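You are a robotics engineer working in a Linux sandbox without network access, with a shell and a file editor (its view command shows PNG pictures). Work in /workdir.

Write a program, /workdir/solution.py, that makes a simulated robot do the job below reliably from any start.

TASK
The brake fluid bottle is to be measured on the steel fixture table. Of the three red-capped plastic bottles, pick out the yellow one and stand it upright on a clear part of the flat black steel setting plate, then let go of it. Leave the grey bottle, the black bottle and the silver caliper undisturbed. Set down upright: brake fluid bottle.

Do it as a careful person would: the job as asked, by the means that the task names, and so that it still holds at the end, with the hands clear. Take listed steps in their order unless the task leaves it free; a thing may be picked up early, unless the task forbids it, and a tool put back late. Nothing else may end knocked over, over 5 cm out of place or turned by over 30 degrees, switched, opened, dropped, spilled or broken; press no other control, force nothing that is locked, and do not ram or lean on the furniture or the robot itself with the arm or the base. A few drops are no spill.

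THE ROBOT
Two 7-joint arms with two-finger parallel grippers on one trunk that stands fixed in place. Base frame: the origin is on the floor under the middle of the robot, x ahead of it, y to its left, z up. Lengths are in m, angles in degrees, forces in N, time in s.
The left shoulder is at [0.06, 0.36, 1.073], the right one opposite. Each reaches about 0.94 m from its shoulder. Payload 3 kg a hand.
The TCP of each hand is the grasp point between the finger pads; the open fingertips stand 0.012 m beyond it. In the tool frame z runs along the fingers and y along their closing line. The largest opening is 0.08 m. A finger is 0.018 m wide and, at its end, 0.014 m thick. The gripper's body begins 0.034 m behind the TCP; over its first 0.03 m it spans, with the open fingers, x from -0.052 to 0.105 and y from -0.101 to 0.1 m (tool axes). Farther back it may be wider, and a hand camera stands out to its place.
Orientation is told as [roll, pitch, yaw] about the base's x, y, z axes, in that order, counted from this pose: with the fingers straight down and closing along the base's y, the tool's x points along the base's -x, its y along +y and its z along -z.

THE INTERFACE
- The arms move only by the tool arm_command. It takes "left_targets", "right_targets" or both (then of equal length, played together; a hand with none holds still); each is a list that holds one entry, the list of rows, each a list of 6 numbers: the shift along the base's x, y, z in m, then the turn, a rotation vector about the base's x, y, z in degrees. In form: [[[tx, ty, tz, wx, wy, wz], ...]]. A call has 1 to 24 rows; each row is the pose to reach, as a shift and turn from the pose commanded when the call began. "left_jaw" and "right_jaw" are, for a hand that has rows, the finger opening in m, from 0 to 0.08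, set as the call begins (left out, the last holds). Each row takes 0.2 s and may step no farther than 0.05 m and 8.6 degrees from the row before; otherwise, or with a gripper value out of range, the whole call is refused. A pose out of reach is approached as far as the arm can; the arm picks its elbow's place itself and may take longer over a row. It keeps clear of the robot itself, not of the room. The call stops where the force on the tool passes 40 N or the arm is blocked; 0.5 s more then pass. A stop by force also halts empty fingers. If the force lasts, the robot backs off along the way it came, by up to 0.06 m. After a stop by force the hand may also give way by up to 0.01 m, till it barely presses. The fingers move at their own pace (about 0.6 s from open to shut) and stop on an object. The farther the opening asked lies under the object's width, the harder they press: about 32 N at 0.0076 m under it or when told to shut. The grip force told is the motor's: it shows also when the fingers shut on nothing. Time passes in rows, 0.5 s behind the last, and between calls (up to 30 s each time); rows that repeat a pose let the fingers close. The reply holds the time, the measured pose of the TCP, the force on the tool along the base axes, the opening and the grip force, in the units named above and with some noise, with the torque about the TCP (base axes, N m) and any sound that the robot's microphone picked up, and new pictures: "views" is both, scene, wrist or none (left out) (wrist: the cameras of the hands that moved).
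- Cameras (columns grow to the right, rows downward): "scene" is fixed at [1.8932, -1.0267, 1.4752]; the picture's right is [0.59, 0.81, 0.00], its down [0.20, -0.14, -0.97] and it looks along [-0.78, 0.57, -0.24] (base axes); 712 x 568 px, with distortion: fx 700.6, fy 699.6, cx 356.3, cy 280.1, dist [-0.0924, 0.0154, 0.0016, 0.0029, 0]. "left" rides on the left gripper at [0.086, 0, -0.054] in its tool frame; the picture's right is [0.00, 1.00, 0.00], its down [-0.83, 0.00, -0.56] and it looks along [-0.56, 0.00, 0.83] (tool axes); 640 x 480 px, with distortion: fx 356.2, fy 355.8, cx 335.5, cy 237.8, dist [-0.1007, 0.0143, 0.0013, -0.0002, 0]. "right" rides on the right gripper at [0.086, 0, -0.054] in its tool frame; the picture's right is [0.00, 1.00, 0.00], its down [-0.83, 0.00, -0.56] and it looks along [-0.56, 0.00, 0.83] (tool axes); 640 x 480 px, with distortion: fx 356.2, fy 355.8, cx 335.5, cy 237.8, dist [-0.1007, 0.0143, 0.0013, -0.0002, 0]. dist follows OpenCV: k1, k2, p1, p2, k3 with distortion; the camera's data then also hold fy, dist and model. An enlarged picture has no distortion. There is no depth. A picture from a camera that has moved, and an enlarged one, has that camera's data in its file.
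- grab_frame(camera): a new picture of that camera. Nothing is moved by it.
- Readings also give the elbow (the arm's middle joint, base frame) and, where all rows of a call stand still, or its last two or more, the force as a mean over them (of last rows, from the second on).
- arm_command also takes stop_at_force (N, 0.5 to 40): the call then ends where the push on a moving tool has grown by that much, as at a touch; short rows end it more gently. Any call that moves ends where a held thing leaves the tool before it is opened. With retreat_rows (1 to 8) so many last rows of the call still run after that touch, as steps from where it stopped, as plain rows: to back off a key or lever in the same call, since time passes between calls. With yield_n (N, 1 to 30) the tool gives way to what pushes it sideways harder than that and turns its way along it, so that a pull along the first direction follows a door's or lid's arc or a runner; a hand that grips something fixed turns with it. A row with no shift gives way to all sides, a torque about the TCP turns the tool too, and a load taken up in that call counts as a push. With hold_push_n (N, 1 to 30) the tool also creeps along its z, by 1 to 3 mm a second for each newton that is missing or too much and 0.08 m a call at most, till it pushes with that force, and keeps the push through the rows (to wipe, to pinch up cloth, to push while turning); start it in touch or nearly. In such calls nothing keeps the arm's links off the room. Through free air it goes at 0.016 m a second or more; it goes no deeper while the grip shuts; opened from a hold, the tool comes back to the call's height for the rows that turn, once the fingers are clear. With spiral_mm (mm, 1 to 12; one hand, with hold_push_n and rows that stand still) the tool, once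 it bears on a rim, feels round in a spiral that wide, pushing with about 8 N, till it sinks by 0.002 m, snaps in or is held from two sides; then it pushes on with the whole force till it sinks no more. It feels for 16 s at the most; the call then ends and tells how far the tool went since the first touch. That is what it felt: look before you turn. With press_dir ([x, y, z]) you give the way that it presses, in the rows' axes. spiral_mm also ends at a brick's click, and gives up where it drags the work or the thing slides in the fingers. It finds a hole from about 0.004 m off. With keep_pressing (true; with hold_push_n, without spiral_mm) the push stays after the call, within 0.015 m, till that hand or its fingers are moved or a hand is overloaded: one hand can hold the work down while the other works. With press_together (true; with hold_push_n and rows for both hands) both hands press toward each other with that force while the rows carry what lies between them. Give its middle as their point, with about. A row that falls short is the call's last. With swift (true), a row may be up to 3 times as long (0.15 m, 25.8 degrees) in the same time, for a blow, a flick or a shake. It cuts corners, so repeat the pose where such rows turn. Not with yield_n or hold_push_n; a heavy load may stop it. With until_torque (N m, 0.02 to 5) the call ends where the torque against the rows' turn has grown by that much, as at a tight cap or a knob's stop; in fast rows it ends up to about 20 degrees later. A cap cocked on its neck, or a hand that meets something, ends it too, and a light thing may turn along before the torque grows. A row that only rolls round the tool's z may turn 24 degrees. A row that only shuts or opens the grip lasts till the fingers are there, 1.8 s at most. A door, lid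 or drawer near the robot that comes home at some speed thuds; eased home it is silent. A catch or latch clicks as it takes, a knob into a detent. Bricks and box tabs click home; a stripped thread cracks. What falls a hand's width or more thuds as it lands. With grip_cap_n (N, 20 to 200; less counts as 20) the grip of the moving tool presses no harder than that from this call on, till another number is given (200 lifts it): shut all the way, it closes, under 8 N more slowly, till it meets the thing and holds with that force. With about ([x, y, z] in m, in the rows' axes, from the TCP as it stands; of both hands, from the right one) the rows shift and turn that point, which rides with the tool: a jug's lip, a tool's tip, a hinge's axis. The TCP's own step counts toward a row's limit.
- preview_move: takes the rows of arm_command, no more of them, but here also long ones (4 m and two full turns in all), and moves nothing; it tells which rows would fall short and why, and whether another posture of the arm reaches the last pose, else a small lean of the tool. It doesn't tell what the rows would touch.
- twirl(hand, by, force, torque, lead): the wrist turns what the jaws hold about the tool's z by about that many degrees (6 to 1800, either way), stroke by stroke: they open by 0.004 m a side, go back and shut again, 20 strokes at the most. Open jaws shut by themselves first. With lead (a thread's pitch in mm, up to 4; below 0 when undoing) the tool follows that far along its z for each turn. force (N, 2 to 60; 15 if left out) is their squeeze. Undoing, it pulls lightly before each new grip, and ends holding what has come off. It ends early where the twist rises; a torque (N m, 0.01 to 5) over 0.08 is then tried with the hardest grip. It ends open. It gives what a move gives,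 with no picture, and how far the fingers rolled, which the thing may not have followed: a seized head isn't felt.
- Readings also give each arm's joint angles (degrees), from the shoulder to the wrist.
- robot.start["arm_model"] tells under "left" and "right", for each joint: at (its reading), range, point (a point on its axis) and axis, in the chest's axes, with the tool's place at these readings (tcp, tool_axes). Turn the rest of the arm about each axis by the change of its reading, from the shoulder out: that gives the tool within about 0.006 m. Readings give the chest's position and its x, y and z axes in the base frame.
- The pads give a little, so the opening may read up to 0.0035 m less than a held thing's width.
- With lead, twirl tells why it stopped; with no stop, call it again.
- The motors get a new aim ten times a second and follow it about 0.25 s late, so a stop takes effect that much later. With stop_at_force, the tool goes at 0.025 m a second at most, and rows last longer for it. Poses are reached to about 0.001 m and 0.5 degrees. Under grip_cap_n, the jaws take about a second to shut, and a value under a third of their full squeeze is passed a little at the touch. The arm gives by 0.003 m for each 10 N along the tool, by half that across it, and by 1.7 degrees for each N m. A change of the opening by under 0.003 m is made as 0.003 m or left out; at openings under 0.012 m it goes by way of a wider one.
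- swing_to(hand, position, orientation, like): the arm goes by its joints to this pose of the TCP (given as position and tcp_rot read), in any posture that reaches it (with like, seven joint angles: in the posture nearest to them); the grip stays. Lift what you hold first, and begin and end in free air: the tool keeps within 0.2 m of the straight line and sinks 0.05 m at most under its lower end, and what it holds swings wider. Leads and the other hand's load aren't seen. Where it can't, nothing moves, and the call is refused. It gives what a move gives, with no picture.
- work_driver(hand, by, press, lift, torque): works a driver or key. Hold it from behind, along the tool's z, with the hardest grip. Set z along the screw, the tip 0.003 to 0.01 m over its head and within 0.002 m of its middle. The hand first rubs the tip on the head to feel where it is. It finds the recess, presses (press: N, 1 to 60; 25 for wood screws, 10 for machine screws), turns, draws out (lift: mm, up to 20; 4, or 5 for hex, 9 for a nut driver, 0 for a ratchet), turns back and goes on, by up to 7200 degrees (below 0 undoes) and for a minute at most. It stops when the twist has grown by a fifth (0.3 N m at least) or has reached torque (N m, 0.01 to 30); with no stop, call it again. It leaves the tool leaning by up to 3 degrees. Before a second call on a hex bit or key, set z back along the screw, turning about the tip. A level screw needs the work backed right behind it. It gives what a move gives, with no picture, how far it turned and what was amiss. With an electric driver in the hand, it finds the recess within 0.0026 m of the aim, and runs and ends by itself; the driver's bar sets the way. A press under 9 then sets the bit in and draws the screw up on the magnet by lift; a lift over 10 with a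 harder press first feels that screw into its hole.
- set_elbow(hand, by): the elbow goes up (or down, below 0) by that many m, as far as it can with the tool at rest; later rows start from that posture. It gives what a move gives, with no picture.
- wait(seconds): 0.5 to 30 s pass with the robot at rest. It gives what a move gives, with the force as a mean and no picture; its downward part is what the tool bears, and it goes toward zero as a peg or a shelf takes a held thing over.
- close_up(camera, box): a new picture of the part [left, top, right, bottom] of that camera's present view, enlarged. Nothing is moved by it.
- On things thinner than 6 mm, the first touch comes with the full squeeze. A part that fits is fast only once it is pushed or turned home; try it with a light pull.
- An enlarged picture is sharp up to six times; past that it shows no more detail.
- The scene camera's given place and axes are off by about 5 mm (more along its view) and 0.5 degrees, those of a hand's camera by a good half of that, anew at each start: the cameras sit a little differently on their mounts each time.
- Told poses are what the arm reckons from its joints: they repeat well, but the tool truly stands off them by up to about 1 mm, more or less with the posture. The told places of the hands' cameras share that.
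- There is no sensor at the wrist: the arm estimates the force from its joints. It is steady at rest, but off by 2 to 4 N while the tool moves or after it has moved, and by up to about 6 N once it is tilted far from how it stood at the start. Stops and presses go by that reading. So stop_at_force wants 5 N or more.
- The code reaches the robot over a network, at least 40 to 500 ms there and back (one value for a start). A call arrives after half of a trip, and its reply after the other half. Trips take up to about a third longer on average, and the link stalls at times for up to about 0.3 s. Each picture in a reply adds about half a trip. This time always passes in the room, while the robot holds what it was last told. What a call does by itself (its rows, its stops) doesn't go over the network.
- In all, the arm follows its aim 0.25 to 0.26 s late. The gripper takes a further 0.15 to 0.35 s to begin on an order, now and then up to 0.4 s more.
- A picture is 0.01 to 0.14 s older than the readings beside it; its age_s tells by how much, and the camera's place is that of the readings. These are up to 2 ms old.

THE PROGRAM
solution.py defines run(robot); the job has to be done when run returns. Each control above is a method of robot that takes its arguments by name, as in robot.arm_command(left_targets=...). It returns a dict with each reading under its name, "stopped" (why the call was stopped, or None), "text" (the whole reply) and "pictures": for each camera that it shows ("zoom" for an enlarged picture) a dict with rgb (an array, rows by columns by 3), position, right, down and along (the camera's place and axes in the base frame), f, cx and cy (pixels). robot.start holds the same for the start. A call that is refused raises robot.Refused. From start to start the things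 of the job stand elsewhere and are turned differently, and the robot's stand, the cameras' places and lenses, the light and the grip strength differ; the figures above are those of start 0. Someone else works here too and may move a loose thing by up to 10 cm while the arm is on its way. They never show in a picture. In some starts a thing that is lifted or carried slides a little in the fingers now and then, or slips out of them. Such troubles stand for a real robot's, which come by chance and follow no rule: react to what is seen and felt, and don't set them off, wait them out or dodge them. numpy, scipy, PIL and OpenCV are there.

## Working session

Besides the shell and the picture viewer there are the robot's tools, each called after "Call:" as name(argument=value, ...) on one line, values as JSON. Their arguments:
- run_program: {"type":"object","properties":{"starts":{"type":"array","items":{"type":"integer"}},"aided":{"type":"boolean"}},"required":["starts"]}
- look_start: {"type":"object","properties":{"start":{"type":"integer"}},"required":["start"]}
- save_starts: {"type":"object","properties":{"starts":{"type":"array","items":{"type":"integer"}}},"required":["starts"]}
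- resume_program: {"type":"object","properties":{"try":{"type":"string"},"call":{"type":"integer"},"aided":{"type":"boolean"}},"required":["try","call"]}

Start 0 reads:
t: 0.0
left_position: [0.5907, 0.2608, 1.2706]
left_tcp_rot: [0.0, 0.0, 0.0]
left_ft_force: [0.0, 0.0, 0.0]
left_torque: [0.0, 0.0, 0.0]
left_finger_gap: 0.08
left_finger_force: 0.0
left_joint angles: [7.5, -2.5, 3.0, 92.1, 0.1, 90.4, 10.5]
left_elbow: [0.1268, 0.3472, 1.392]
right_position: [0.4635, -0.2438, 1.1787]
right_tcp_rot: [0.0, 0.0, 0.0]
right_ft_force: [0.0, 0.0, 0.0]
right_torque: [0.0, 0.0, 0.0]
right_finger_gap: 0.08
right_finger_force: 0.1
right_joint angles: [8.4, -25.5, 6.4, 128.6, 2.8, 76.8, 13.5]
right_elbow: [-0.003, -0.36, 1.3941]
chest position: [-0.0001, 0.0, 1.0732]
chest axes: [[1.0, 0.0, 0.0], [0.0, 1.0, 0.0], [0.0, 0.0, 1.0]]
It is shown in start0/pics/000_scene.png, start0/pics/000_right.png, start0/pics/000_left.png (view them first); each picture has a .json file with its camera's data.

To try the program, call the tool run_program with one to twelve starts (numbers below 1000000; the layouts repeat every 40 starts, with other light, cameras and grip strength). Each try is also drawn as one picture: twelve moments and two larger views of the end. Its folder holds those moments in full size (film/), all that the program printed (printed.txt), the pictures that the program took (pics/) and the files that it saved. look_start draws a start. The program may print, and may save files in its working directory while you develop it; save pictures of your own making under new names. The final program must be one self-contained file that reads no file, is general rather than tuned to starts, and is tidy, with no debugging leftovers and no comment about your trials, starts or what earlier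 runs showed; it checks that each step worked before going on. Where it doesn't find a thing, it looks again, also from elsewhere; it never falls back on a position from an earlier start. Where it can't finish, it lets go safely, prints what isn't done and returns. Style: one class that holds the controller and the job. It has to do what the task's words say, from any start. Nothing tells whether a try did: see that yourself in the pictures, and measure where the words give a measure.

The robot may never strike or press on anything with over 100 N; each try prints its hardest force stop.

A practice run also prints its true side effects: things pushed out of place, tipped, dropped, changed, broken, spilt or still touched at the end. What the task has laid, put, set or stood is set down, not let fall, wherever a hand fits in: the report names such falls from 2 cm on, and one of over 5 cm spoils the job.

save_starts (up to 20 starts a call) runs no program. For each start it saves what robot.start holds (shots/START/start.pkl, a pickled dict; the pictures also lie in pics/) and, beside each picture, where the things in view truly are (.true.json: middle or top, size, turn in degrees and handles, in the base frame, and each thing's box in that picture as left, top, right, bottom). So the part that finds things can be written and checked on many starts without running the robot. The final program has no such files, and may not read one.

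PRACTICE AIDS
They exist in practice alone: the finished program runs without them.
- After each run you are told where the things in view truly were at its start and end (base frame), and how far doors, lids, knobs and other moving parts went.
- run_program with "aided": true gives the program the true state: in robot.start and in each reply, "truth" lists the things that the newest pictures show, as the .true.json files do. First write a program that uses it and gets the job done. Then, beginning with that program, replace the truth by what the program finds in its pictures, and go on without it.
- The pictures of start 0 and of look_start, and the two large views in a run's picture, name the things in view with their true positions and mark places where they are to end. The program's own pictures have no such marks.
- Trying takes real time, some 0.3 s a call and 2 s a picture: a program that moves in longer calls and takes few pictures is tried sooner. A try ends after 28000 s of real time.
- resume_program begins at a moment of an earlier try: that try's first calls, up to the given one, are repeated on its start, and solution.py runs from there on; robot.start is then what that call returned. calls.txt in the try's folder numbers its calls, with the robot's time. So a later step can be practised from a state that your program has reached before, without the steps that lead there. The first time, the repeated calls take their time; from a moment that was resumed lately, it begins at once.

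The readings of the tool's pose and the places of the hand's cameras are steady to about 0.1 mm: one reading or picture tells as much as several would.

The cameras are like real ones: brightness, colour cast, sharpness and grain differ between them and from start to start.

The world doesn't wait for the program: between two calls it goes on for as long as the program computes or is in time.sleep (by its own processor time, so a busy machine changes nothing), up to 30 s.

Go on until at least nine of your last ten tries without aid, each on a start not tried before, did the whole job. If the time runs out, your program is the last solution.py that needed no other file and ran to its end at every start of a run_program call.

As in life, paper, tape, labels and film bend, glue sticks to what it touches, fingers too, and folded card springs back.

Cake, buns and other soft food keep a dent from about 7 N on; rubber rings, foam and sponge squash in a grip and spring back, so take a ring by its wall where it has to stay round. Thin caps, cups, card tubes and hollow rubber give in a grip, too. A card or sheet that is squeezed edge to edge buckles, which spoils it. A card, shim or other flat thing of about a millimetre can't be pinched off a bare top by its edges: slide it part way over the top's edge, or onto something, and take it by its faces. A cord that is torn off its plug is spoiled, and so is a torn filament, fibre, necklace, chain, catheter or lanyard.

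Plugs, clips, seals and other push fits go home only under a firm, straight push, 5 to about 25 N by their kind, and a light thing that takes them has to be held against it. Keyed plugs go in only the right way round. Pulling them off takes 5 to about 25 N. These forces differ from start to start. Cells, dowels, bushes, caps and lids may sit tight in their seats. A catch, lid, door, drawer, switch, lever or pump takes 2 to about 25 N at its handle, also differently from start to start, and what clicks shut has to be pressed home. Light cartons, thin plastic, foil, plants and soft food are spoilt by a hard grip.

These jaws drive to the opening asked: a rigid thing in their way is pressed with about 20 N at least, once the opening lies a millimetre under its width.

```bash
cd /workdir; ls -laR . | head -50; cat start0/pics/*.json
```

```text
.:
total 16
drwxr-xr-x  4 agent agent 4096 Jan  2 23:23 .
drwxr-xr-x 22 root  root  4096 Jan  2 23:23 ..
drwxr-xr-x  2 agent agent 4096 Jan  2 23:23 pics
drwxr-xr-x  3 agent agent 4096 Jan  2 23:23 start0

./pics:
total 8
drwxr-xr-x 2 agent agent 4096 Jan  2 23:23 .
drwxr-xr-x 4 agent agent 4096 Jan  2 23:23 ..

./start0:
total 12
drwxr-xr-x 3 agent agent 4096 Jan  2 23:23 .
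drwxr-xr-x 4 agent agent 4096 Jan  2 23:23 ..
drwxr-xr-x 2 agent agent 4096 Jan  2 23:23 pics

./start0/pics:
total 1388
drwxr-xr-x 2 agent agent   4096 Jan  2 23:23 .
drwxr-xr-x 3 agent agent   4096 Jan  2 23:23 ..
-rw-r--r-- 1 agent agent    274 Jan  1  1970 000_left.json
-rw-r--r-- 1 agent agent 395145 Jan  1  1970 000_left.png
-rw-r--r-- 1 agent agent    273 Jan  1  1970 000_right.json
-rw-r--r-- 1 agent agent 393258 Jan  1  1970 000_right.png
-rw-r--r-- 1 agent agent    276 Jan  1  1970 000_scene.json
-rw-r--r-- 1 agent agent 605516 Jan  1  1970 000_scene.png
{"position": [0.5041, 0.2597, 1.3243], "right": [0.0018, 1.0, 0.0015], "down": [0.8276, -0.0023, 0.5613], "along": [0.5613, 0.0003, -0.8276], "f": 356.2, "cx": 335.5, "cy": 237.8, "fy": 355.8, "dist": [-0.1007, 0.0143, 0.0013, -0.0002, 0], "model": "radial", "age_s": 0.107}{"position": [0.3782, -0.2442, 1.2329], "right": [0.0009, 1.0, 0.0016], "down": [0.8278, -0.0016, 0.561], "along": [0.561, 0.0009, -0.8278], "f": 356.2, "cx": 335.5, "cy": 237.8, "fy": 355.8, "dist": [-0.1007, 0.0143, 0.0013, -0.0002, 0], "model": "radial", "age_s": 0.128}{"position": [1.8932, -1.0267, 1.4752], "right": [0.5886, 0.8084, 0.0], "down": [0.1968, -0.1433, -0.9699], "along": [-0.7841, 0.5709, -0.2434], "f": 700.6, "cx": 356.3, "cy": 280.1, "fy": 699.6, "dist": [-0.0924, 0.0154, 0.0016, 0.0029, 0], "model": "radial", "age_s": 0.109}
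```

View /workdir/start0/pics/000_scene.png

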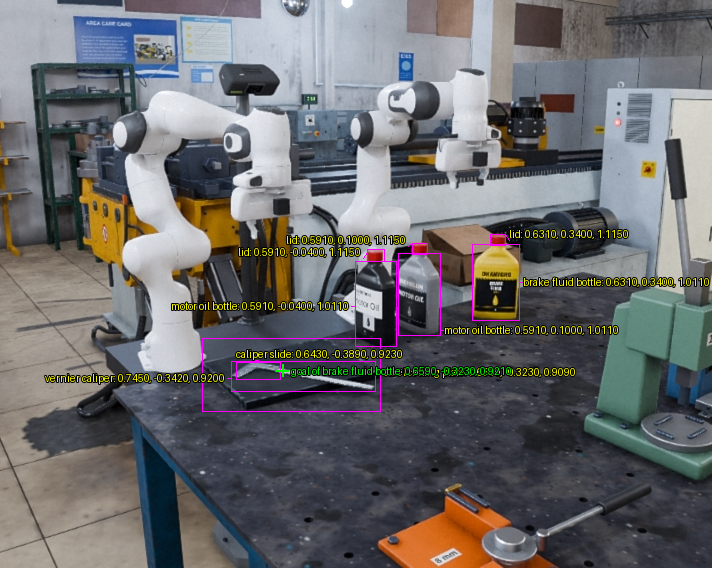

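View /workdir/start0/pics/000_right.png

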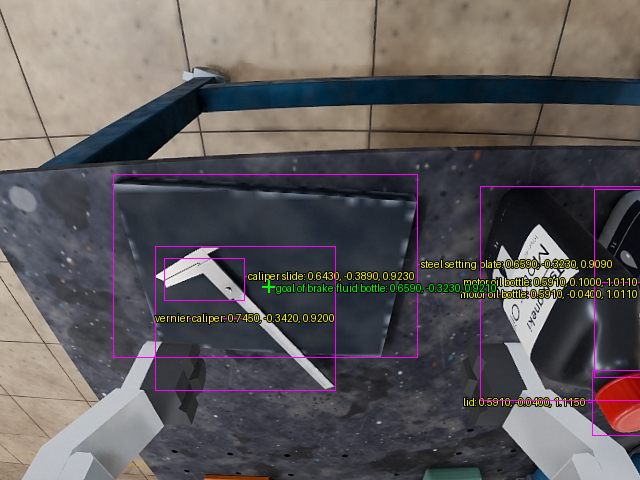

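View /workdir/start0/pics/000_left.png

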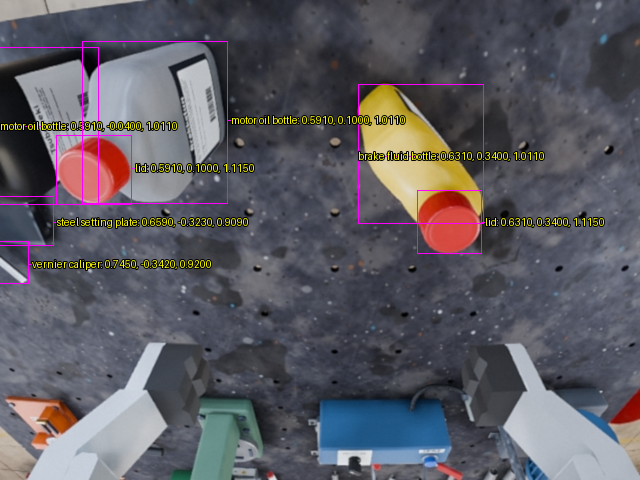

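Call:
save_starts(starts=[0,1,2,3,4,5,6,7,8,9,10,11,12,13,14,15,16,17,18,19])

```text
shots/0: start.pkl, pics/000_scene.true.json, pics/000_right.true.json, pics/000_left.true.json
shots/1: start.pkl, pics/000_scene.true.json, pics/000_right.true.json, pics/000_left.true.json
shots/2: start.pkl, pics/000_scene.true.json, pics/000_right.true.json, pics/000_left.true.json
shots/3: start.pkl, pics/000_scene.true.json, pics/000_right.true.json, pics/000_left.true.json
shots/4: start.pkl, pics/000_scene.true.json, pics/000_right.true.json, pics/000_left.true.json
shots/5: start.pkl, pics/000_scene.true.json, pics/000_right.true.json, pics/000_left.true.json
shots/6: start.pkl, pics/000_scene.true.json, pics/000_right.true.json, pics/000_left.true.json
shots/7: start.pkl, pics/000_scene.true.json, pics/000_right.true.json, pics/000_left.true.json
shots/8: start.pkl, pics/000_scene.true.json, pics/000_right.true.json, pics/000_left.true.json
shots/9: start.pkl, pics/000_scene.true.json, pics/000_right.true.json, pics/000_left.true.json
shots/10: start.pkl, pics/000_scene.true.json, pics/000_right.true.json, pics/000_left.true.json
shots/11: start.pkl, pics/000_scene.true.json, pics/000_right.true.json, pics/000_left.true.json
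shots/12: start.pkl, pics/000_scene.true.json, pics/000_right.true.json, pics/000_left.true.json
shots/13: start.pkl, pics/000_scene.true.json, pics/000_right.true.json, pics/000_left.true.json
shots/14: start.pkl, pics/000_scene.true.json, pics/000_right.true.json, pics/000_left.true.json
shots/15: start.pkl, pics/000_scene.true.json, pics/000_right.true.json, pics/000_left.true.json
shots/16: start.pkl, pics/000_scene.true.json, pics/000_right.true.json, pics/000_left.true.json
shots/17: start.pkl, pics/000_scene.true.json, pics/000_right.true.json, pics/000_left.true.json
shots/18: start.pkl, pics/000_scene.true.json, pics/000_right.true.json, pics/000_left.true.json
shots/19: start.pkl, pics/000_scene.true.json, pics/000_right.true.json, pics/000_left.true.json
```

```bash
cd /workdir; ls -R shots/0; cat shots/0/pics/000_scene.true.json; echo; python3 -c "
import pickle
d=pickle.load(open('shots/0/start.pkl','rb'))
for k,v in d.items():
    if k=='pictures':
        for c,p in v.items(): print(c,{a:(b if a!='rgb' else b.shape) for a,b in p.items()})
    else: print(k,v)
"; nproc; python3 -V; pip list 2>/dev/null
```

```text
shots/0:
pics
start.pkl

shots/0/pics:
000_left.json
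000_left.png
000_left.true.json
000_right.json
000_right.png
000_right.true.json
000_scene.json
000_scene.png
000_scene.true.json
{"time_s": 0.0, "things": [{"name": "brake fluid bottle", "centre": [0.631, 0.34, 1.011], "size": [0.117, 0.058, 0.223], "yaw": 45.0, "tilt": 0, "foot_top_z": [0.9, 1.123], "box": [472, 244, 519, 320]}, {"name": "steel setting plate", "centre": [0.659, -0.323, 0.909], "size": [0.25, 0.31, 0.018], "yaw": -4.0, "tilt": 0, "foot_top_z": [0.9, 0.918], "box": [202, 338, 380, 411]}, {"name": "lid", "centre": [0.631, 0.34, 1.115], "size": [0.04, 0.04, 0.022], "yaw": 45.0, "tilt": 0, "foot_top_z": [1.104, 1.126], "box": [490, 234, 505, 245]}, {"name": "lid", "centre": [0.591, 0.1, 1.115], "size": [0.04, 0.04, 0.022], "yaw": 0.0, "tilt": 0, "foot_top_z": [1.104, 1.126], "box": [412, 243, 427, 254]}, {"name": "lid", "centre": [0.591, -0.04, 1.115], "size": [0.04, 0.04, 0.022], "yaw": 0.0, "tilt": 0, "foot_top_z": [1.104, 1.126], "box": [367, 249, 384, 261]}, {"name": "motor oil bottle", "centre": [0.591, -0.04, 1.011], "size": [0.117, 0.058, 0.223], "yaw": 0.0, "tilt": 0, "foot_top_z": [0.9, 1.123], "box": [355, 261, 396, 346]}, {"name": "motor oil bottle", "centre": [0.591, 0.1, 1.011], "size": [0.117, 0.058, 0.223], "yaw": 0.0, "tilt": 0, "foot_top_z": [0.9, 1.123], "box": [398, 253, 440, 335]}, {"name": "caliper slide", "centre": [0.643, -0.389, 0.923], "moves": "slides", "axis": [0.87, 0.49, 0.0], "now": 0.0, "shut_open": [0.0, 0.14], "box": [236, 362, 280, 379]}, {"name": "vernier caliper", "centre": [0.745, -0.342, 0.92], "size": [0.299, 0.096, 0.004], "yaw": 29.0, "tilt": 0, "foot_top_z": [0.918, 0.922], "box": [231, 361, 375, 391]}]}
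stopped None
text t: 0.0
left_position: [0.5907, 0.2608, 1.2706]
left_tcp_rot: [0.0, 0.0, 0.0]
left_ft_force: [0.0, 0.0, 0.0]
left_torque: [0.0, 0.0, 0.0]
left_finger_gap: 0.08
left_finger_force: 0.0
left_joint angles: [7.5, -2.5, 3.0, 92.1, 0.1, 90.4, 10.5]
left_elbow: [0.1268, 0.3472, 1.392]
right_position: [0.4635, -0.2438, 1.1787]
right_tcp_rot: [0.0, 0.0, 0.0]
right_ft_force: [0.0, 0.0, 0.0]
right_torque: [0.0, 0.0, 0.0]
right_finger_gap: 0.08
right_finger_force: 0.1
right_joint angles: [8.4, -25.5, 6.4, 128.6, 2.8, 76.8, 13.5]
right_elbow: [-0.003, -0.36, 1.3941]
chest position: [-0.0001, 0.0, 1.0732]
chest axes: [[1.0, 0.0, 0.0], [0.0, 1.0, 0.0], [0.0, 0.0, 1.0]]
t 0.0
left_position [0.5907, 0.2608, 1.2706]
left_tcp_rot [0.0, 0.0, 0.0]
left_ft_force [0.0, 0.0, 0.0]
left_torque [0.0, 0.0, 0.0]
left_finger_gap 0.08
left_finger_force 0.0
left_joint angles [7.5, -2.5, 3.0, 92.1, 0.1, 90.4, 10.5]
left_elbow [0.1268, 0.3472, 1.392]
right_position [0.4635, -0.2438, 1.1787]
right_tcp_rot [0.0, 0.0, 0.0]
right_ft_force [0.0, 0.0, 0.0]
right_torque [0.0, 0.0, 0.0]
right_finger_gap 0.08
right_finger_force 0.1
right_joint angles [8.4, -25.5, 6.4, 128.6, 2.8, 76.8, 13.5]
right_elbow [-0.003, -0.36, 1.3941]
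chest position [-0.0001, 0.0, 1.0732]
chest axes [[1.0, 0.0, 0.0], [0.0, 1.0, 0.0], [0.0, 0.0, 1.0]]
scene {'position': array([ 1.8932, -1.0267,  1.4752]), 'right': array([0.5886, 0.8084, 0.    ]), 'down': array([ 0.1968, -0.1433, -0.9699]), 'along': array([-0.7841,  0.5709, -0.2434]), 'f': 700.6, 'cx': 356.3, 'cy': 280.1, 'fy': 699.6, 'dist': array([-0.0924,  0.0154,  0.0016,  0.0029,  0.    ]), 'model': 'radial', 'age_s': 0.109, 'rgb': (568, 712, 3)}
right {'position': array([ 0.3782, -0.2442,  1.2329]), 'right': array([9.0e-04, 1.0e+00, 1.6e-03]), 'down': array([ 0.8278, -0.0016,  0.561 ]), 'along': array([ 0.561 ,  0.0009, -0.8278]), 'f': 356.2, 'cx': 335.5, 'cy': 237.8, 'fy': 355.8, 'dist': array([-0.1007,  0.0143,  0.0013, -0.0002,  0.    ]), 'model': 'radial', 'age_s': 0.128, 'rgb': (480, 640, 3)}
left {'position': array([0.5041, 0.2597, 1.3243]), 'right': array([0.0018, 1.    , 0.0015]), 'down': array([ 0.8276, -0.0023,  0.5613]), 'along': array([ 5.613e-01,  3.000e-04, -8.276e-01]), 'f': 356.2, 'cx': 335.5, 'cy': 237.8, 'fy': 355.8, 'dist': array([-0.1007,  0.0143,  0.0013, -0.0002,  0.    ]), 'model': 'radial', 'age_s': 0.107, 'rgb': (480, 640, 3)}
arm_model {'left': {'at': [7.54, -2.52, 2.96, 92.11, 0.14, 90.39, 10.47], 'range': [[-164.0, 164.0], [-99.0, 99.0], [-164.0, 164.0], [6.0, 174.0], [-164.0, 164.0], [-33.0, 179.0], [-209.0, 119.0]], 'point': [[0.06, 0.36, 0.0], [0.06, 0.36, 0.0], [0.0462, 0.3618, 0.3157], [0.1273, 0.3468, 0.3193], [0.5043, 0.2768, 0.4045], [0.5043, 0.2768, 0.4045], [0.5908, 0.2607, 0.2975]], 'axis': [[0.0, 0.0, -1.0], [0.1312, 0.9914, 0.0], [0.0435, -0.0058, -0.999], [0.1821, 0.9833, 0.0023], [-0.9833, 0.1821, -0.007], [0.1821, 0.9833, -0.0002], [-0.0001, 0.0002, 1.0]], 'slides': [False, False, False, False, False, False, False], 'tcp':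 [0.5908, 0.2607, 0.1975], 'tool_axes': [[-1.0, 0.0005, -0.0001], [0.0005, 1.0, -0.0002], [0.0001, -0.0002, -1.0]]}, 'right': {'at': [8.43, -25.5, 6.35, 128.63, 2.8, 76.76, 13.51], 'range': [[-164.0, 164.0], [-99.0, 99.0], [-164.0, 164.0], [6.0, 174.0], [-164.0, 164.0], [-33.0, 179.0], [-209.0, 119.0]], 'point': [[0.06, -0.36, 0.0], [0.06, -0.36, 0.0], [-0.0746, -0.38, 0.2852], [-0.0027, -0.3601, 0.3205], [0.3781, -0.2643, 0.3127], [0.3781, -0.2643, 0.3127], [0.4636, -0.2437, 0.2056]], 'axis': [[0.0, 0.0, 1.0], [-0.1467, 0.9892, 0.0], [-0.4259, -0.0631, 0.9026], [-0.2445, 0.9685, -0.0476], [0.9464, 0.2277, -0.2293], [-0.2339, 0.9723, -0.0001], [-0.0003, -0.0002, -1.0]], 'slides': [False, False, False, False, False, False, False], 'tcp': [0.4636, -0.2437, 0.1056], 'tool_axes': [[-1.0, -0.0003, 0.0003], [-0.0003, 1.0, -0.0002], [-0.0003, -0.0002, -1.0]]}}
2
Python 3.13.15
```

```bash
cd /workdir; cat > summ.py <<'E'
import json,pickle,sys,glob,os
for s in sorted(int(os.path.basename(p)) for p in glob.glob('shots/*')):
    d=pickle.load(open(f'shots/{s}/start.pkl','rb'))
    th=json.load(open(f'shots/{s}/pics/000_scene.true.json'))['things']
    print('==',s,'L',d['left_position'],d['left_tcp_rot'],'R',d['right_position'],d['right_tcp_rot'],'chest',d['chest position'],'cam',d['pictures']['scene']['position'],d['pictures']['scene']['f'],d['pictures']['scene']['rgb'].shape,d['pictures']['left']['f'],d['pictures']['left']['model'])
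    for t in th:
        if t['name'] not in('lid','caliper slide'): print('    ',t['name'],t['centre'],t.get('size'),t.get('yaw'),t.get('foot_top_z'))
E
python3 summ.py
python3 -c "
from PIL import Image
for k in range(2):
    W=Image.new('RGB',(712*3,568*3))
    for i in range(9):
        W.paste(Image.open(f'shots/{k*9+i+1}/pics/000_scene.png'),(712*(i%3),568*(i//3)))
    W.save(f'pics/m{k}.png')
"
```

```text
== 0 L [0.5907, 0.2608, 1.2706] [0.0, 0.0, 0.0] R [0.4635, -0.2438, 1.1787] [0.0, 0.0, 0.0] chest [-0.0001, 0.0, 1.0732] cam [ 1.8932 -1.0267  1.4752] 700.6 (568, 712, 3) 356.2 radial
     brake fluid bottle [0.631, 0.34, 1.011] [0.117, 0.058, 0.223] 45.0 [0.9, 1.123]
     steel setting plate [0.659, -0.323, 0.909] [0.25, 0.31, 0.018] -4.0 [0.9, 0.918]
     motor oil bottle [0.591, -0.04, 1.011] [0.117, 0.058, 0.223] 0.0 [0.9, 1.123]
     motor oil bottle [0.591, 0.1, 1.011] [0.117, 0.058, 0.223] 0.0 [0.9, 1.123]
     vernier caliper [0.745, -0.342, 0.92] [0.299, 0.096, 0.004] 29.0 [0.918, 0.922]
== 1 L [0.4164, 0.5812, 1.1862] [-0.1, -0.1, 0.1] R [0.4618, -0.2826, 1.2109] [0.0, 0.0, -0.1] chest [-0.0, 0.0, 1.073] cam [ 0.9552 -0.1546  2.1901] 560.4 (568, 712, 3) 356.2 radial
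     brake fluid bottle [0.894, 0.177, 1.011] [0.117, 0.058, 0.223] -163.0 [0.9, 1.123]
     steel setting plate [0.767, -0.504, 0.909] [0.25, 0.31, 0.018] -4.0 [0.9, 0.918]
     motor oil bottle [0.7, -0.222, 1.011] [0.117, 0.058, 0.223] 0.0 [0.9, 1.123]
     motor oil bottle [0.7, -0.082, 1.011] [0.117, 0.058, 0.223] 0.0 [0.9, 1.123]
== 2 L [0.5248, 0.233, 1.2214] [0.1, 0.1, 0.1] R [0.4731, -0.1073, 1.2326] [0.0, 0.0, 0.0] chest [-0.0001, 0.0001, 1.0729] cam [ 2.493  -1.0058  1.6654] 700.6 (568, 712, 3) 356.2 radial
     brake fluid bottle [0.744, 0.37, 1.011] [0.117, 0.058, 0.223] 55.0 [0.9, 1.123]
     steel setting plate [0.767, -0.235, 0.909] [0.25, 0.31, 0.018] -4.0 [0.9, 0.918]
     motor oil bottle [0.7, 0.188, 1.011] [0.117, 0.058, 0.223] 0.0 [0.9, 1.123]
     motor oil bottle [0.7, 0.048, 1.011] [0.117, 0.058, 0.223] 0.0 [0.9, 1.123]
== 3 L [0.5615, 0.2293, 1.1651] [0.0, 0.0, 0.0] R [0.5864, -0.2826, 1.2292] [0.0, 0.0, 0.0] chest [0.0001, -0.0, 1.073] cam [ 0.3687 -0.8971  1.2271] 618.2 (568, 712, 3) 356.2 radial
     brake fluid bottle [0.805, 0.285, 1.011] [0.117, 0.058, 0.223] -16.0 [0.9, 1.123]
     steel setting plate [0.655, -0.273, 0.909] [0.25, 0.31, 0.018] -4.0 [0.9, 0.918]
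     motor oil bottle [0.588, 0.15, 1.011] [0.117, 0.058, 0.223] 0.0 [0.9, 1.123]
     motor oil bottle [0.588, 0.01, 1.011] [0.117, 0.058, 0.223] 0.0 [0.9, 1.123]
     vernier caliper [0.741, -0.292, 0.92] [0.299, 0.096, 0.004] 29.0 [0.918, 0.922]
== 4 L [0.5119, 0.2844, 1.2679] [0.0, 0.0, -0.2] R [0.5141, -0.1416, 1.1624] [0.0, 0.0, 0.0] chest [-0.0001, 0.0001, 1.073] cam [ 2.0004 -0.7225  1.534 ] 700.6 (568, 712, 3) 356.2 radial
     brake fluid bottle [0.56, 0.44, 1.011] [0.117, 0.058, 0.223] 56.0 [0.9, 1.123]
     steel setting plate [0.636, -0.273, 0.909] [0.25, 0.31, 0.018] -4.0 [0.9, 0.918]
     motor oil bottle [0.569, 0.01, 1.011] [0.117, 0.058, 0.223] 0.0 [0.9, 1.123]
     motor oil bottle [0.569, 0.15, 1.011] [0.117, 0.058, 0.223] 0.0 [0.9, 1.123]
     vernier caliper [0.722, -0.292, 0.92] [0.299, 0.096, 0.004] 29.0 [0.918, 0.922]
== 5 L [0.4848, 0.0183, 1.2706] [0.0, 0.0, 0.0] R [0.504, -0.3596, 1.1858] [0.0, 0.1, 0.1] chest [0.0001, -0.0002, 1.0731] cam [3.2196 0.2124 1.6954] 700.6 (568, 712, 3) 356.2 radial
     brake fluid bottle [0.52, 0.031, 1.011] [0.117, 0.058, 0.223] -85.0 [0.9, 1.123]
     steel setting plate [0.717, -0.414, 0.909] [0.25, 0.31, 0.018] -4.0 [0.9, 0.918]
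     motor oil bottle [0.65, 0.009, 1.011] [0.117, 0.058, 0.223] 0.0 [0.9, 1.123]
     motor oil bottle [0.65, -0.131, 1.011] [0.117, 0.058, 0.223] 0.0 [0.9, 1.123]
     vernier caliper [0.803, -0.433, 0.92] [0.299, 0.096, 0.004] 29.0 [0.918, 0.922]
== 6 L [0.5017, 0.255, 1.2228] [0.1, -0.2, 0.1] R [0.5015, -0.1785, 1.2564] [0.0, -0.1, 0.0] chest [-0.0001, 0.0, 1.0732] cam [ 0.8888 -0.3703  1.9868] 503.8 (568, 712, 3) 356.2 radial
     brake fluid bottle [0.778, 0.359, 1.011] [0.117, 0.058, 0.223] -153.0 [0.9, 1.123]
     steel setting plate [0.767, -0.381, 0.909] [0.25, 0.31, 0.018] -4.0 [0.9, 0.918]
     motor oil bottle [0.7, -0.099, 1.011] [0.117, 0.058, 0.223] 0.0 [0.9, 1.123]
     motor oil bottle [0.7, 0.041, 1.011] [0.117, 0.058, 0.223] 0.0 [0.9, 1.123]
== 7 L [0.4172, 0.5821, 1.1752] [0.1, 0.1, -0.3] R [0.5301, -0.3548, 1.2597] [0.0, 0.0, 0.0] chest [0.0, -0.0002, 1.0729] cam [ 0.9635 -0.2348  2.076 ] 587.4 (568, 712, 3) 356.2 radial
     brake fluid bottle [0.769, 0.108, 1.011] [0.117, 0.058, 0.223] 75.0 [0.9, 1.123]
     steel setting plate [0.717, -0.398, 0.909] [0.25, 0.31, 0.018] -4.0 [0.9, 0.918]
     motor oil bottle [0.65, -0.115, 1.011] [0.117, 0.058, 0.223] 0.0 [0.9, 1.123]
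     vernier caliper [0.803, -0.417, 0.92] [0.299, 0.096, 0.004] 29.0 [0.918, 0.922]
== 8 L [0.3472, 0.6662, 1.1817] [0.0, 0.0, 0.0] R [0.621, -0.2784, 1.2679] [0.0, 0.0, 0.0] chest [-0.0, 0.0001, 1.0729] cam [ 1.852  -2.4612  1.8165] 700.6 (568, 712, 3) 356.2 radial
     brake fluid bottle [0.891, 0.386, 1.011] [0.117, 0.058, 0.223] -153.0 [0.9, 1.123]
     steel setting plate [0.785, -0.273, 0.909] [0.25, 0.31, 0.018] -4.0 [0.9, 0.918]
     vernier caliper [0.871, -0.292, 0.92] [0.299, 0.096, 0.004] 29.0 [0.918, 0.922]
     motor oil bottle [0.718, 0.01, 1.011] [0.117, 0.058, 0.223] 0.0 [0.9, 1.123]
== 9 L [0.6233, 0.0314, 1.207] [0.0, 0.0, 0.0] R [0.4398, -0.4447, 1.2467] [-0.1, 0.1, 0.0] chest [-0.0001, -0.0001, 1.0732] cam [-1.017  -1.5437  1.5419] 700.6 (568, 712, 3) 356.2 radial
     brake fluid bottle [0.741, 0.045, 1.011] [0.117, 0.058, 0.223] 120.0 [0.9, 1.123]
     steel setting plate [0.817, -0.543, 0.909] [0.25, 0.31, 0.018] -4.0 [0.9, 0.918]
     motor oil bottle [0.75, -0.12, 1.011] [0.117, 0.058, 0.223] 0.0 [0.9, 1.123]
     motor oil bottle [0.75, -0.26, 1.011] [0.117, 0.058, 0.223] 0.0 [0.9, 1.123]
== 10 L [0.5989, 0.2102, 1.2294] [0.0, 0.1, 0.0] R [0.4401, -0.3331, 1.2589] [0.0, 0.0, 0.0] chest [0.0, -0.0, 1.0729] cam [ 1.0879 -0.8465  1.2513] 687.2 (568, 712, 3) 356.2 radial
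     brake fluid bottle [0.792, 0.092, 1.011] [0.117, 0.058, 0.223] 15.0 [0.9, 1.123]
     steel setting plate [0.689, -0.323, 0.909] [0.25, 0.31, 0.018] -4.0 [0.9, 0.918]
     motor oil bottle [0.622, 0.1, 1.011] [0.117, 0.058, 0.223] 0.0 [0.9, 1.123]
     motor oil bottle [0.622, -0.04, 1.011] [0.117, 0.058, 0.223] 0.0 [0.9, 1.123]
     vernier caliper [0.775, -0.342, 0.92] [0.299, 0.096, 0.004] 29.0 [0.918, 0.922]
== 11 L [0.5406, 0.1936, 1.2639] [0.0, -0.1, 0.0] R [0.6189, -0.2664, 1.1681] [0.0, 0.0, 0.0] chest [-0.0002, 0.0, 1.0732] cam [ 0.8778 -0.0956  1.9627] 622.0 (568, 712, 3) 356.2 radial
     brake fluid bottle [0.791, 0.298, 1.011] [0.117, 0.058, 0.223] -146.0 [0.9, 1.123]
     steel setting plate [0.767, -0.271, 0.909] [0.25, 0.31, 0.018] -4.0 [0.9, 0.918]
     vernier caliper [0.853, -0.29, 0.92] [0.299, 0.096, 0.004] 29.0 [0.918, 0.922]
     motor oil bottle [0.7, 0.152, 1.011] [0.117, 0.058, 0.223] 0.0 [0.9, 1.123]
     motor oil bottle [0.7, 0.012, 1.011] [0.117, 0.058, 0.223] 0.0 [0.9, 1.123]
== 12 L [0.5538, 0.2592, 1.1974] [-0.1, 0.0, 0.0] R [0.6125, -0.2122, 1.1942] [0.0, -0.1, 0.1] chest [-0.0001, 0.0002, 1.0729] cam [0.9438 0.2129 2.2907] 700.6 (568, 712, 3) 356.2 radial
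     brake fluid bottle [0.658, 0.389, 1.011] [0.117, 0.058, 0.223] -147.0 [0.9, 1.123]
     steel setting plate [0.602, -0.273, 0.909] [0.25, 0.31, 0.018] -4.0 [0.9, 0.918]
     motor oil bottle [0.534, 0.15, 1.011] [0.117, 0.058, 0.223] 0.0 [0.9, 1.123]
     vernier caliper [0.688, -0.292, 0.92] [0.299, 0.096, 0.004] 29.0 [0.918, 0.922]
     motor oil bottle [0.534, 0.01, 1.011] [0.117, 0.058, 0.223] 0.0 [0.9, 1.123]
== 13 L [0.5478, 0.0639, 1.2702] [0.0, 0.1, 0.0] R [0.4939, -0.3107, 1.1976] [0.0, 0.0, 0.0] chest [-0.0, 0.0, 1.073] cam [ 3.3667 -0.1554  1.7436] 700.6 (568, 712, 3) 356.2 radial
     brake fluid bottle [0.786, 0.112, 1.011] [0.117, 0.058, 0.223] 90.0 [0.9, 1.123]
     steel setting plate [0.767, -0.481, 0.909] [0.25, 0.31, 0.018] -4.0 [0.9, 0.918]
     motor oil bottle [0.7, -0.198, 1.011] [0.117, 0.058, 0.223] 0.0 [0.9, 1.123]
     motor oil bottle [0.7, -0.058, 1.011] [0.117, 0.058, 0.223] 0.0 [0.9, 1.123]
== 14 L [0.5503, 0.2429, 1.2524] [0.0, 0.0, 0.0] R [0.589, -0.2142, 1.1665] [0.0, 0.0, 0.0] chest [0.0, 0.0001, 1.073] cam [1.5778 0.4326 1.2386] 549.4 (568, 712, 3) 356.2 radial
     brake fluid bottle [0.706, 0.43, 1.011] [0.117, 0.058, 0.223] -85.0 [0.9, 1.123]
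     steel setting plate [0.858, -0.323, 0.909] [0.25, 0.31, 0.018] -4.0 [0.9, 0.918]
     motor oil bottle [0.79, -0.04, 1.011] [0.117, 0.058, 0.223] 0.0 [0.9, 1.123]
     motor oil bottle [0.79, 0.1, 1.011] [0.117, 0.058, 0.223] 0.0 [0.9, 1.123]
     vernier caliper [0.944, -0.342, 0.92] [0.299, 0.096, 0.004] 29.0 [0.918, 0.922]
== 15 L [0.2792, 0.7181, 1.1755] [0.0, 0.1, -0.1] R [0.5742, -0.0934, 1.1666] [0.0, 0.0, 0.0] chest [0.0001, -0.0, 1.073] cam [ 1.777  -0.5345  1.4272] 700.6 (568, 712, 3) 356.2 radial
     brake fluid bottle [0.682, 0.567, 1.011] [0.117, 0.058, 0.223] -142.0 [0.9, 1.123]
     steel setting plate [0.817, -0.146, 0.909] [0.25, 0.31, 0.018] -4.0 [0.9, 0.918]
     motor oil bottle [0.75, 0.137, 1.011] [0.117, 0.058, 0.223] 0.0 [0.9, 1.123]
     vernier caliper [0.903, -0.165, 0.92] [0.299, 0.096, 0.004] 29.0 [0.918, 0.922]
     motor oil bottle [0.75, 0.277, 1.011] [0.117, 0.058, 0.223] 0.0 [0.9, 1.123]
== 16 L [0.5173, 0.2795, 1.245] [0.0, 0.0, 0.0] R [0.5211, -0.139, 1.2277] [0.0, -0.1, 0.1] chest [0.0001, 0.0001, 1.0729] cam [ 2.5587 -0.888   1.6429] 700.6 (568, 712, 3) 356.2 radial
     brake fluid bottle [0.636, 0.458, 1.011] [0.117, 0.058, 0.223] 62.0 [0.9, 1.123]
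     steel setting plate [0.657, -0.323, 0.909] [0.25, 0.31, 0.018] -4.0 [0.9, 0.918]
     motor oil bottle [0.59, -0.04, 1.011] [0.117, 0.058, 0.223] 0.0 [0.9, 1.123]
     motor oil bottle [0.59, 0.1, 1.011] [0.117, 0.058, 0.223] 0.0 [0.9, 1.123]
     vernier caliper [0.743, -0.342, 0.92] [0.299, 0.096, 0.004] 29.0 [0.918, 0.922]
== 17 L [0.3578, 0.6562, 1.1736] [0.0, 0.0, 0.0] R [0.6526, -0.2493, 1.2124] [0.0, 0.0, 0.0] chest [-0.0002, 0.0, 1.0731] cam [0.6632 0.4152 2.0943] 649.6 (568, 712, 3) 356.2 radial
     brake fluid bottle [0.809, 0.294, 1.011] [0.117, 0.058, 0.223] 135.0 [0.9, 1.123]
     steel setting plate [0.717, -0.244, 0.909] [0.25, 0.31, 0.018] -4.0 [0.9, 0.918]
     vernier caliper [0.803, -0.263, 0.92] [0.299, 0.096, 0.004] 29.0 [0.918, 0.922]
     motor oil bottle [0.65, 0.039, 1.011] [0.117, 0.058, 0.223] 0.0 [0.9, 1.123]
== 18 L [0.5307, 0.0959, 1.2372] [0.0, 0.1, 0.1] R [0.4237, -0.3239, 1.1815] [0.0, 0.0, 0.0] chest [-0.0, -0.0002, 1.073] cam [ 0.7114 -0.3271  1.9779] 512.5 (568, 712, 3) 356.2 radial
     brake fluid bottle [0.618, 0.074, 1.011] [0.117, 0.058, 0.223] 73.0 [0.9, 1.123]
     steel setting plate [0.808, -0.373, 0.909] [0.25, 0.31, 0.018] -4.0 [0.9, 0.918]
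     motor oil bottle [0.741, 0.05, 1.011] [0.117, 0.058, 0.223] 0.0 [0.9, 1.123]
     motor oil bottle [0.741, -0.09, 1.011] [0.117, 0.058, 0.223] 0.0 [0.9, 1.123]
== 19 L [0.5526, 0.0674, 1.2447] [0.1, 0.0, 0.0] R [0.4534, -0.3115, 1.208] [0.0, 0.0, 0.0] chest [-0.0001, 0.0001, 1.0732] cam [ 1.9286 -0.5405  1.3343] 677.6 (568, 712, 3) 356.2 radial
     brake fluid bottle [0.81, 0.168, 1.011] [0.117, 0.058, 0.223] -119.0 [0.9, 1.123]
     steel setting plate [0.817, -0.52, 0.909] [0.25, 0.31, 0.018] -4.0 [0.9, 0.918]
     motor oil bottle [0.75, -0.098, 1.011] [0.117, 0.058, 0.223] 0.0 [0.9, 1.123]
     motor oil bottle [0.75, -0.238, 1.011] [0.117, 0.058, 0.223] 0.0 [0.9, 1.123]
```

View /workdir/pics/m0.png

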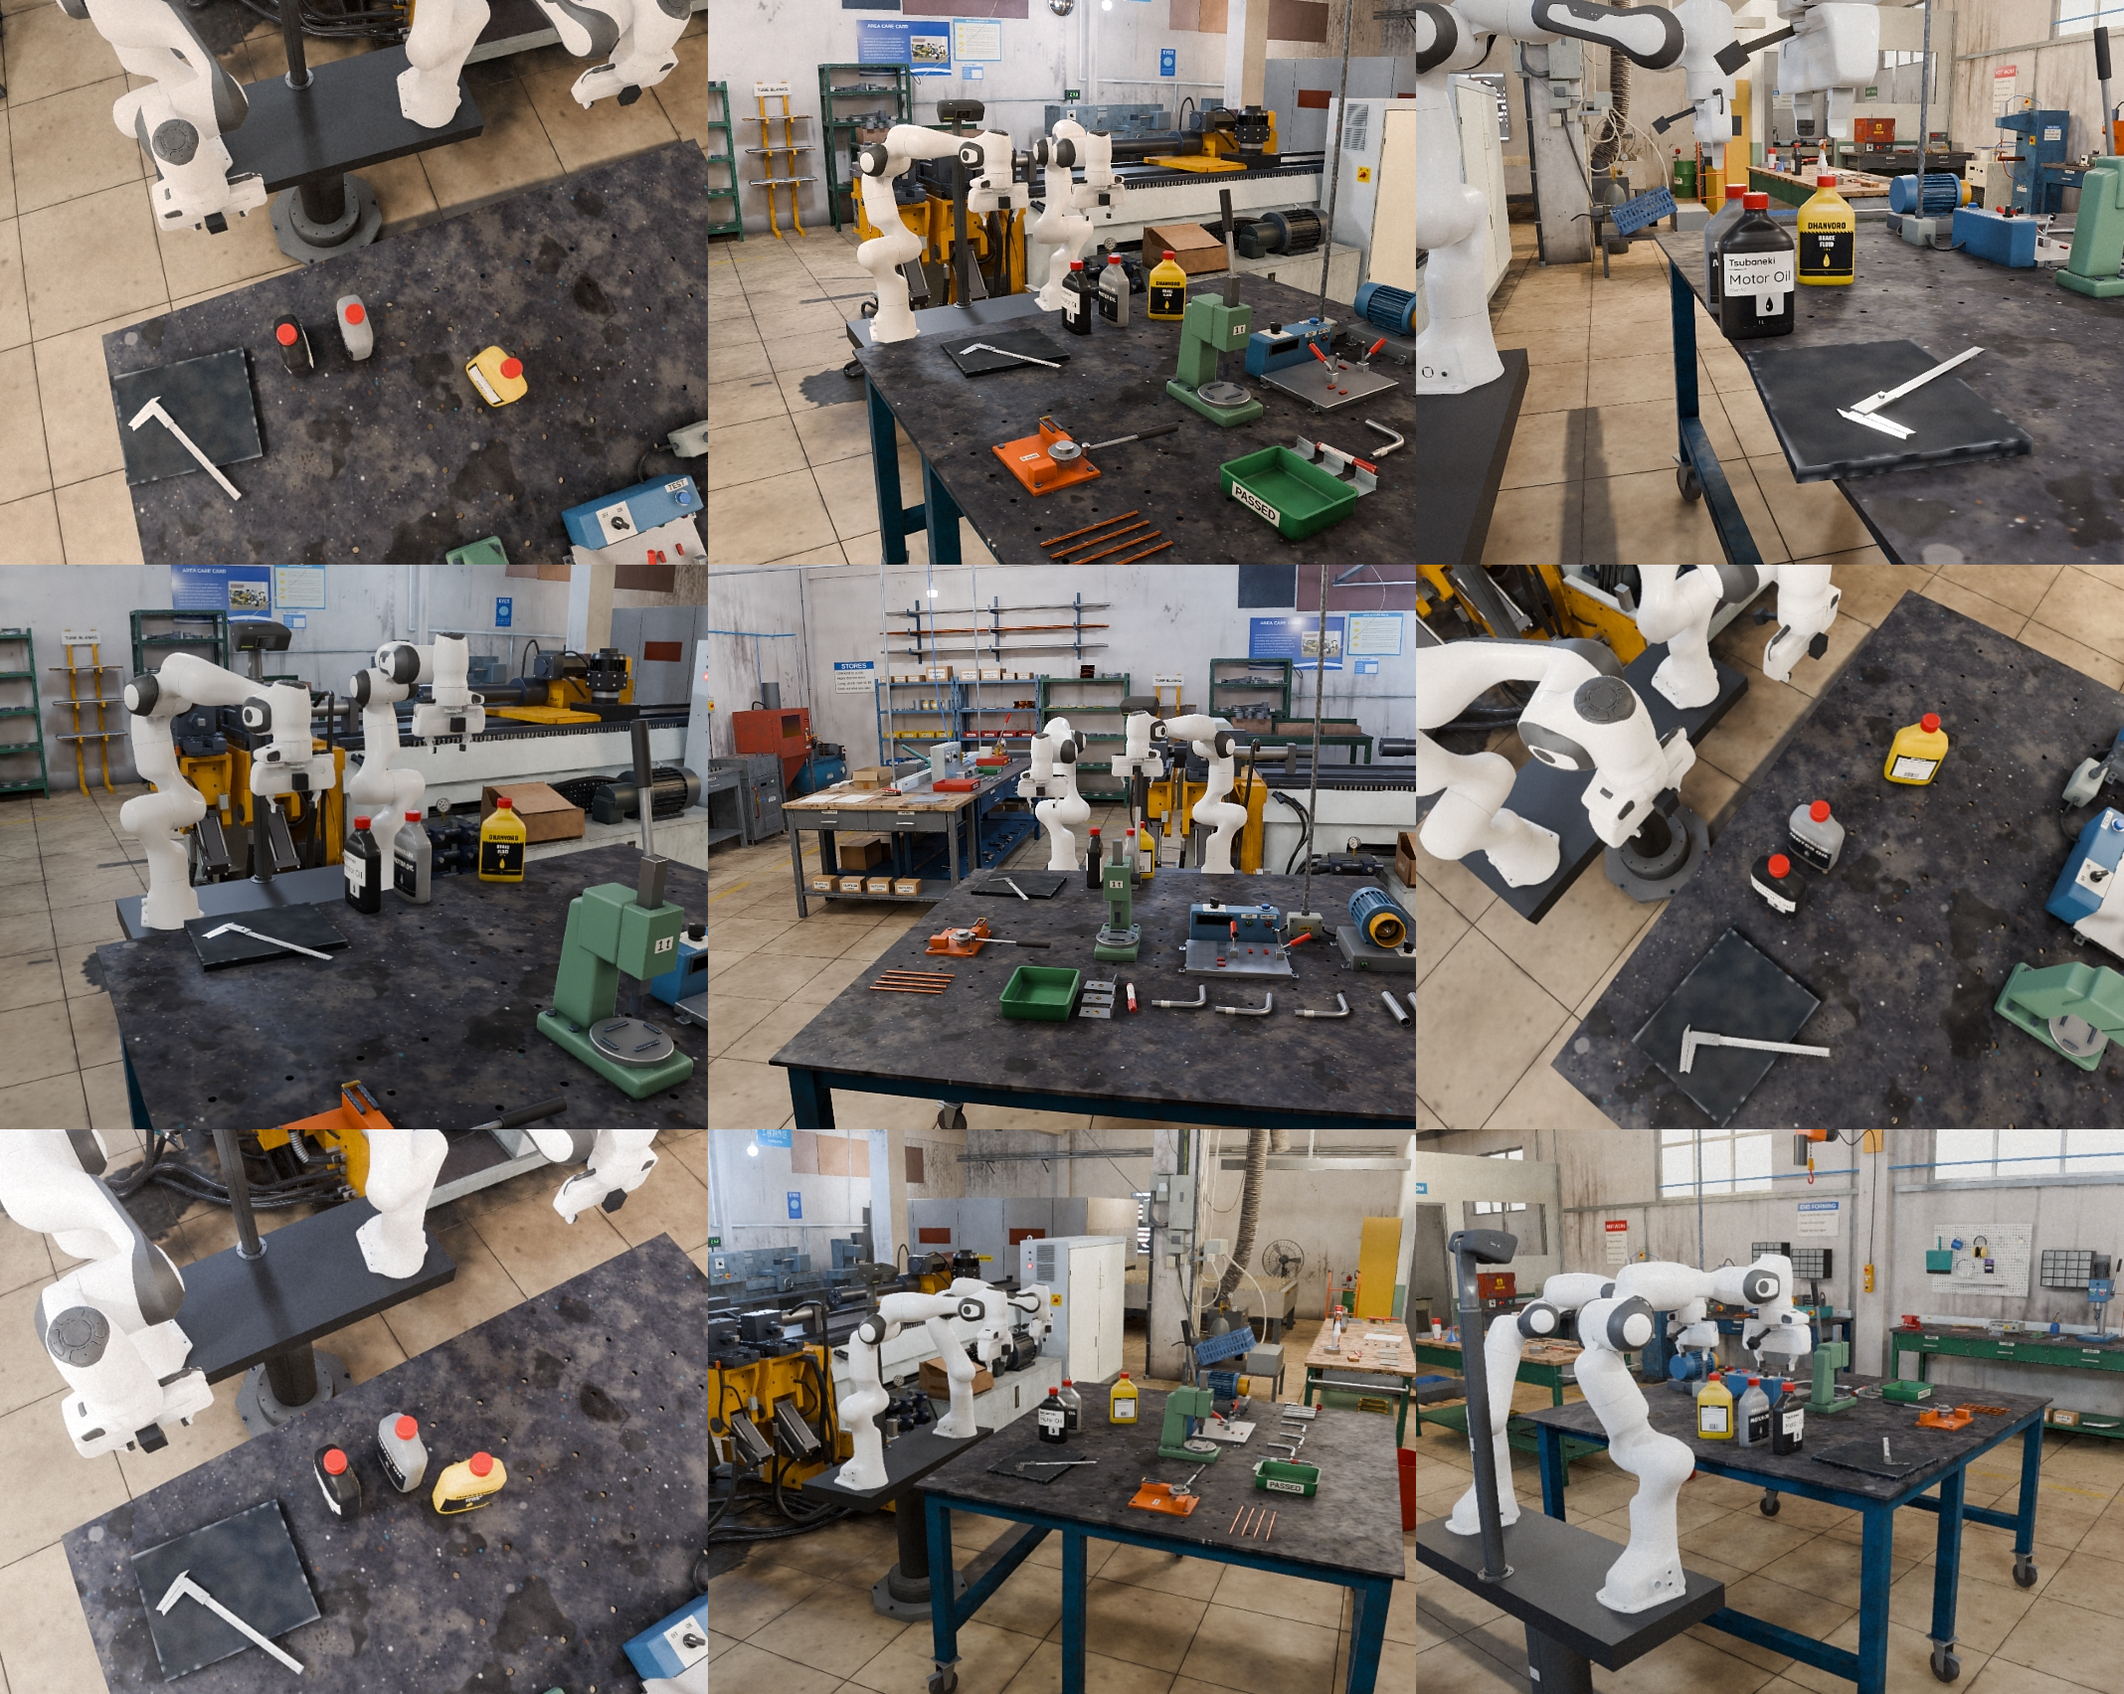

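```bash
cd /workdir; python3 -c "
from PIL import Image
for c in ('left','right'):
    W=Image.new('RGB',(480*4,360*5))
    for i in range(20):
        W.paste(Image.open(f'shots/{i}/pics/000_{c}.png').resize((480,360)),(480*(i%4),360*(i//4)))
    W.save(f'pics/m{c}.png')
"
```

```text
(no output)
```

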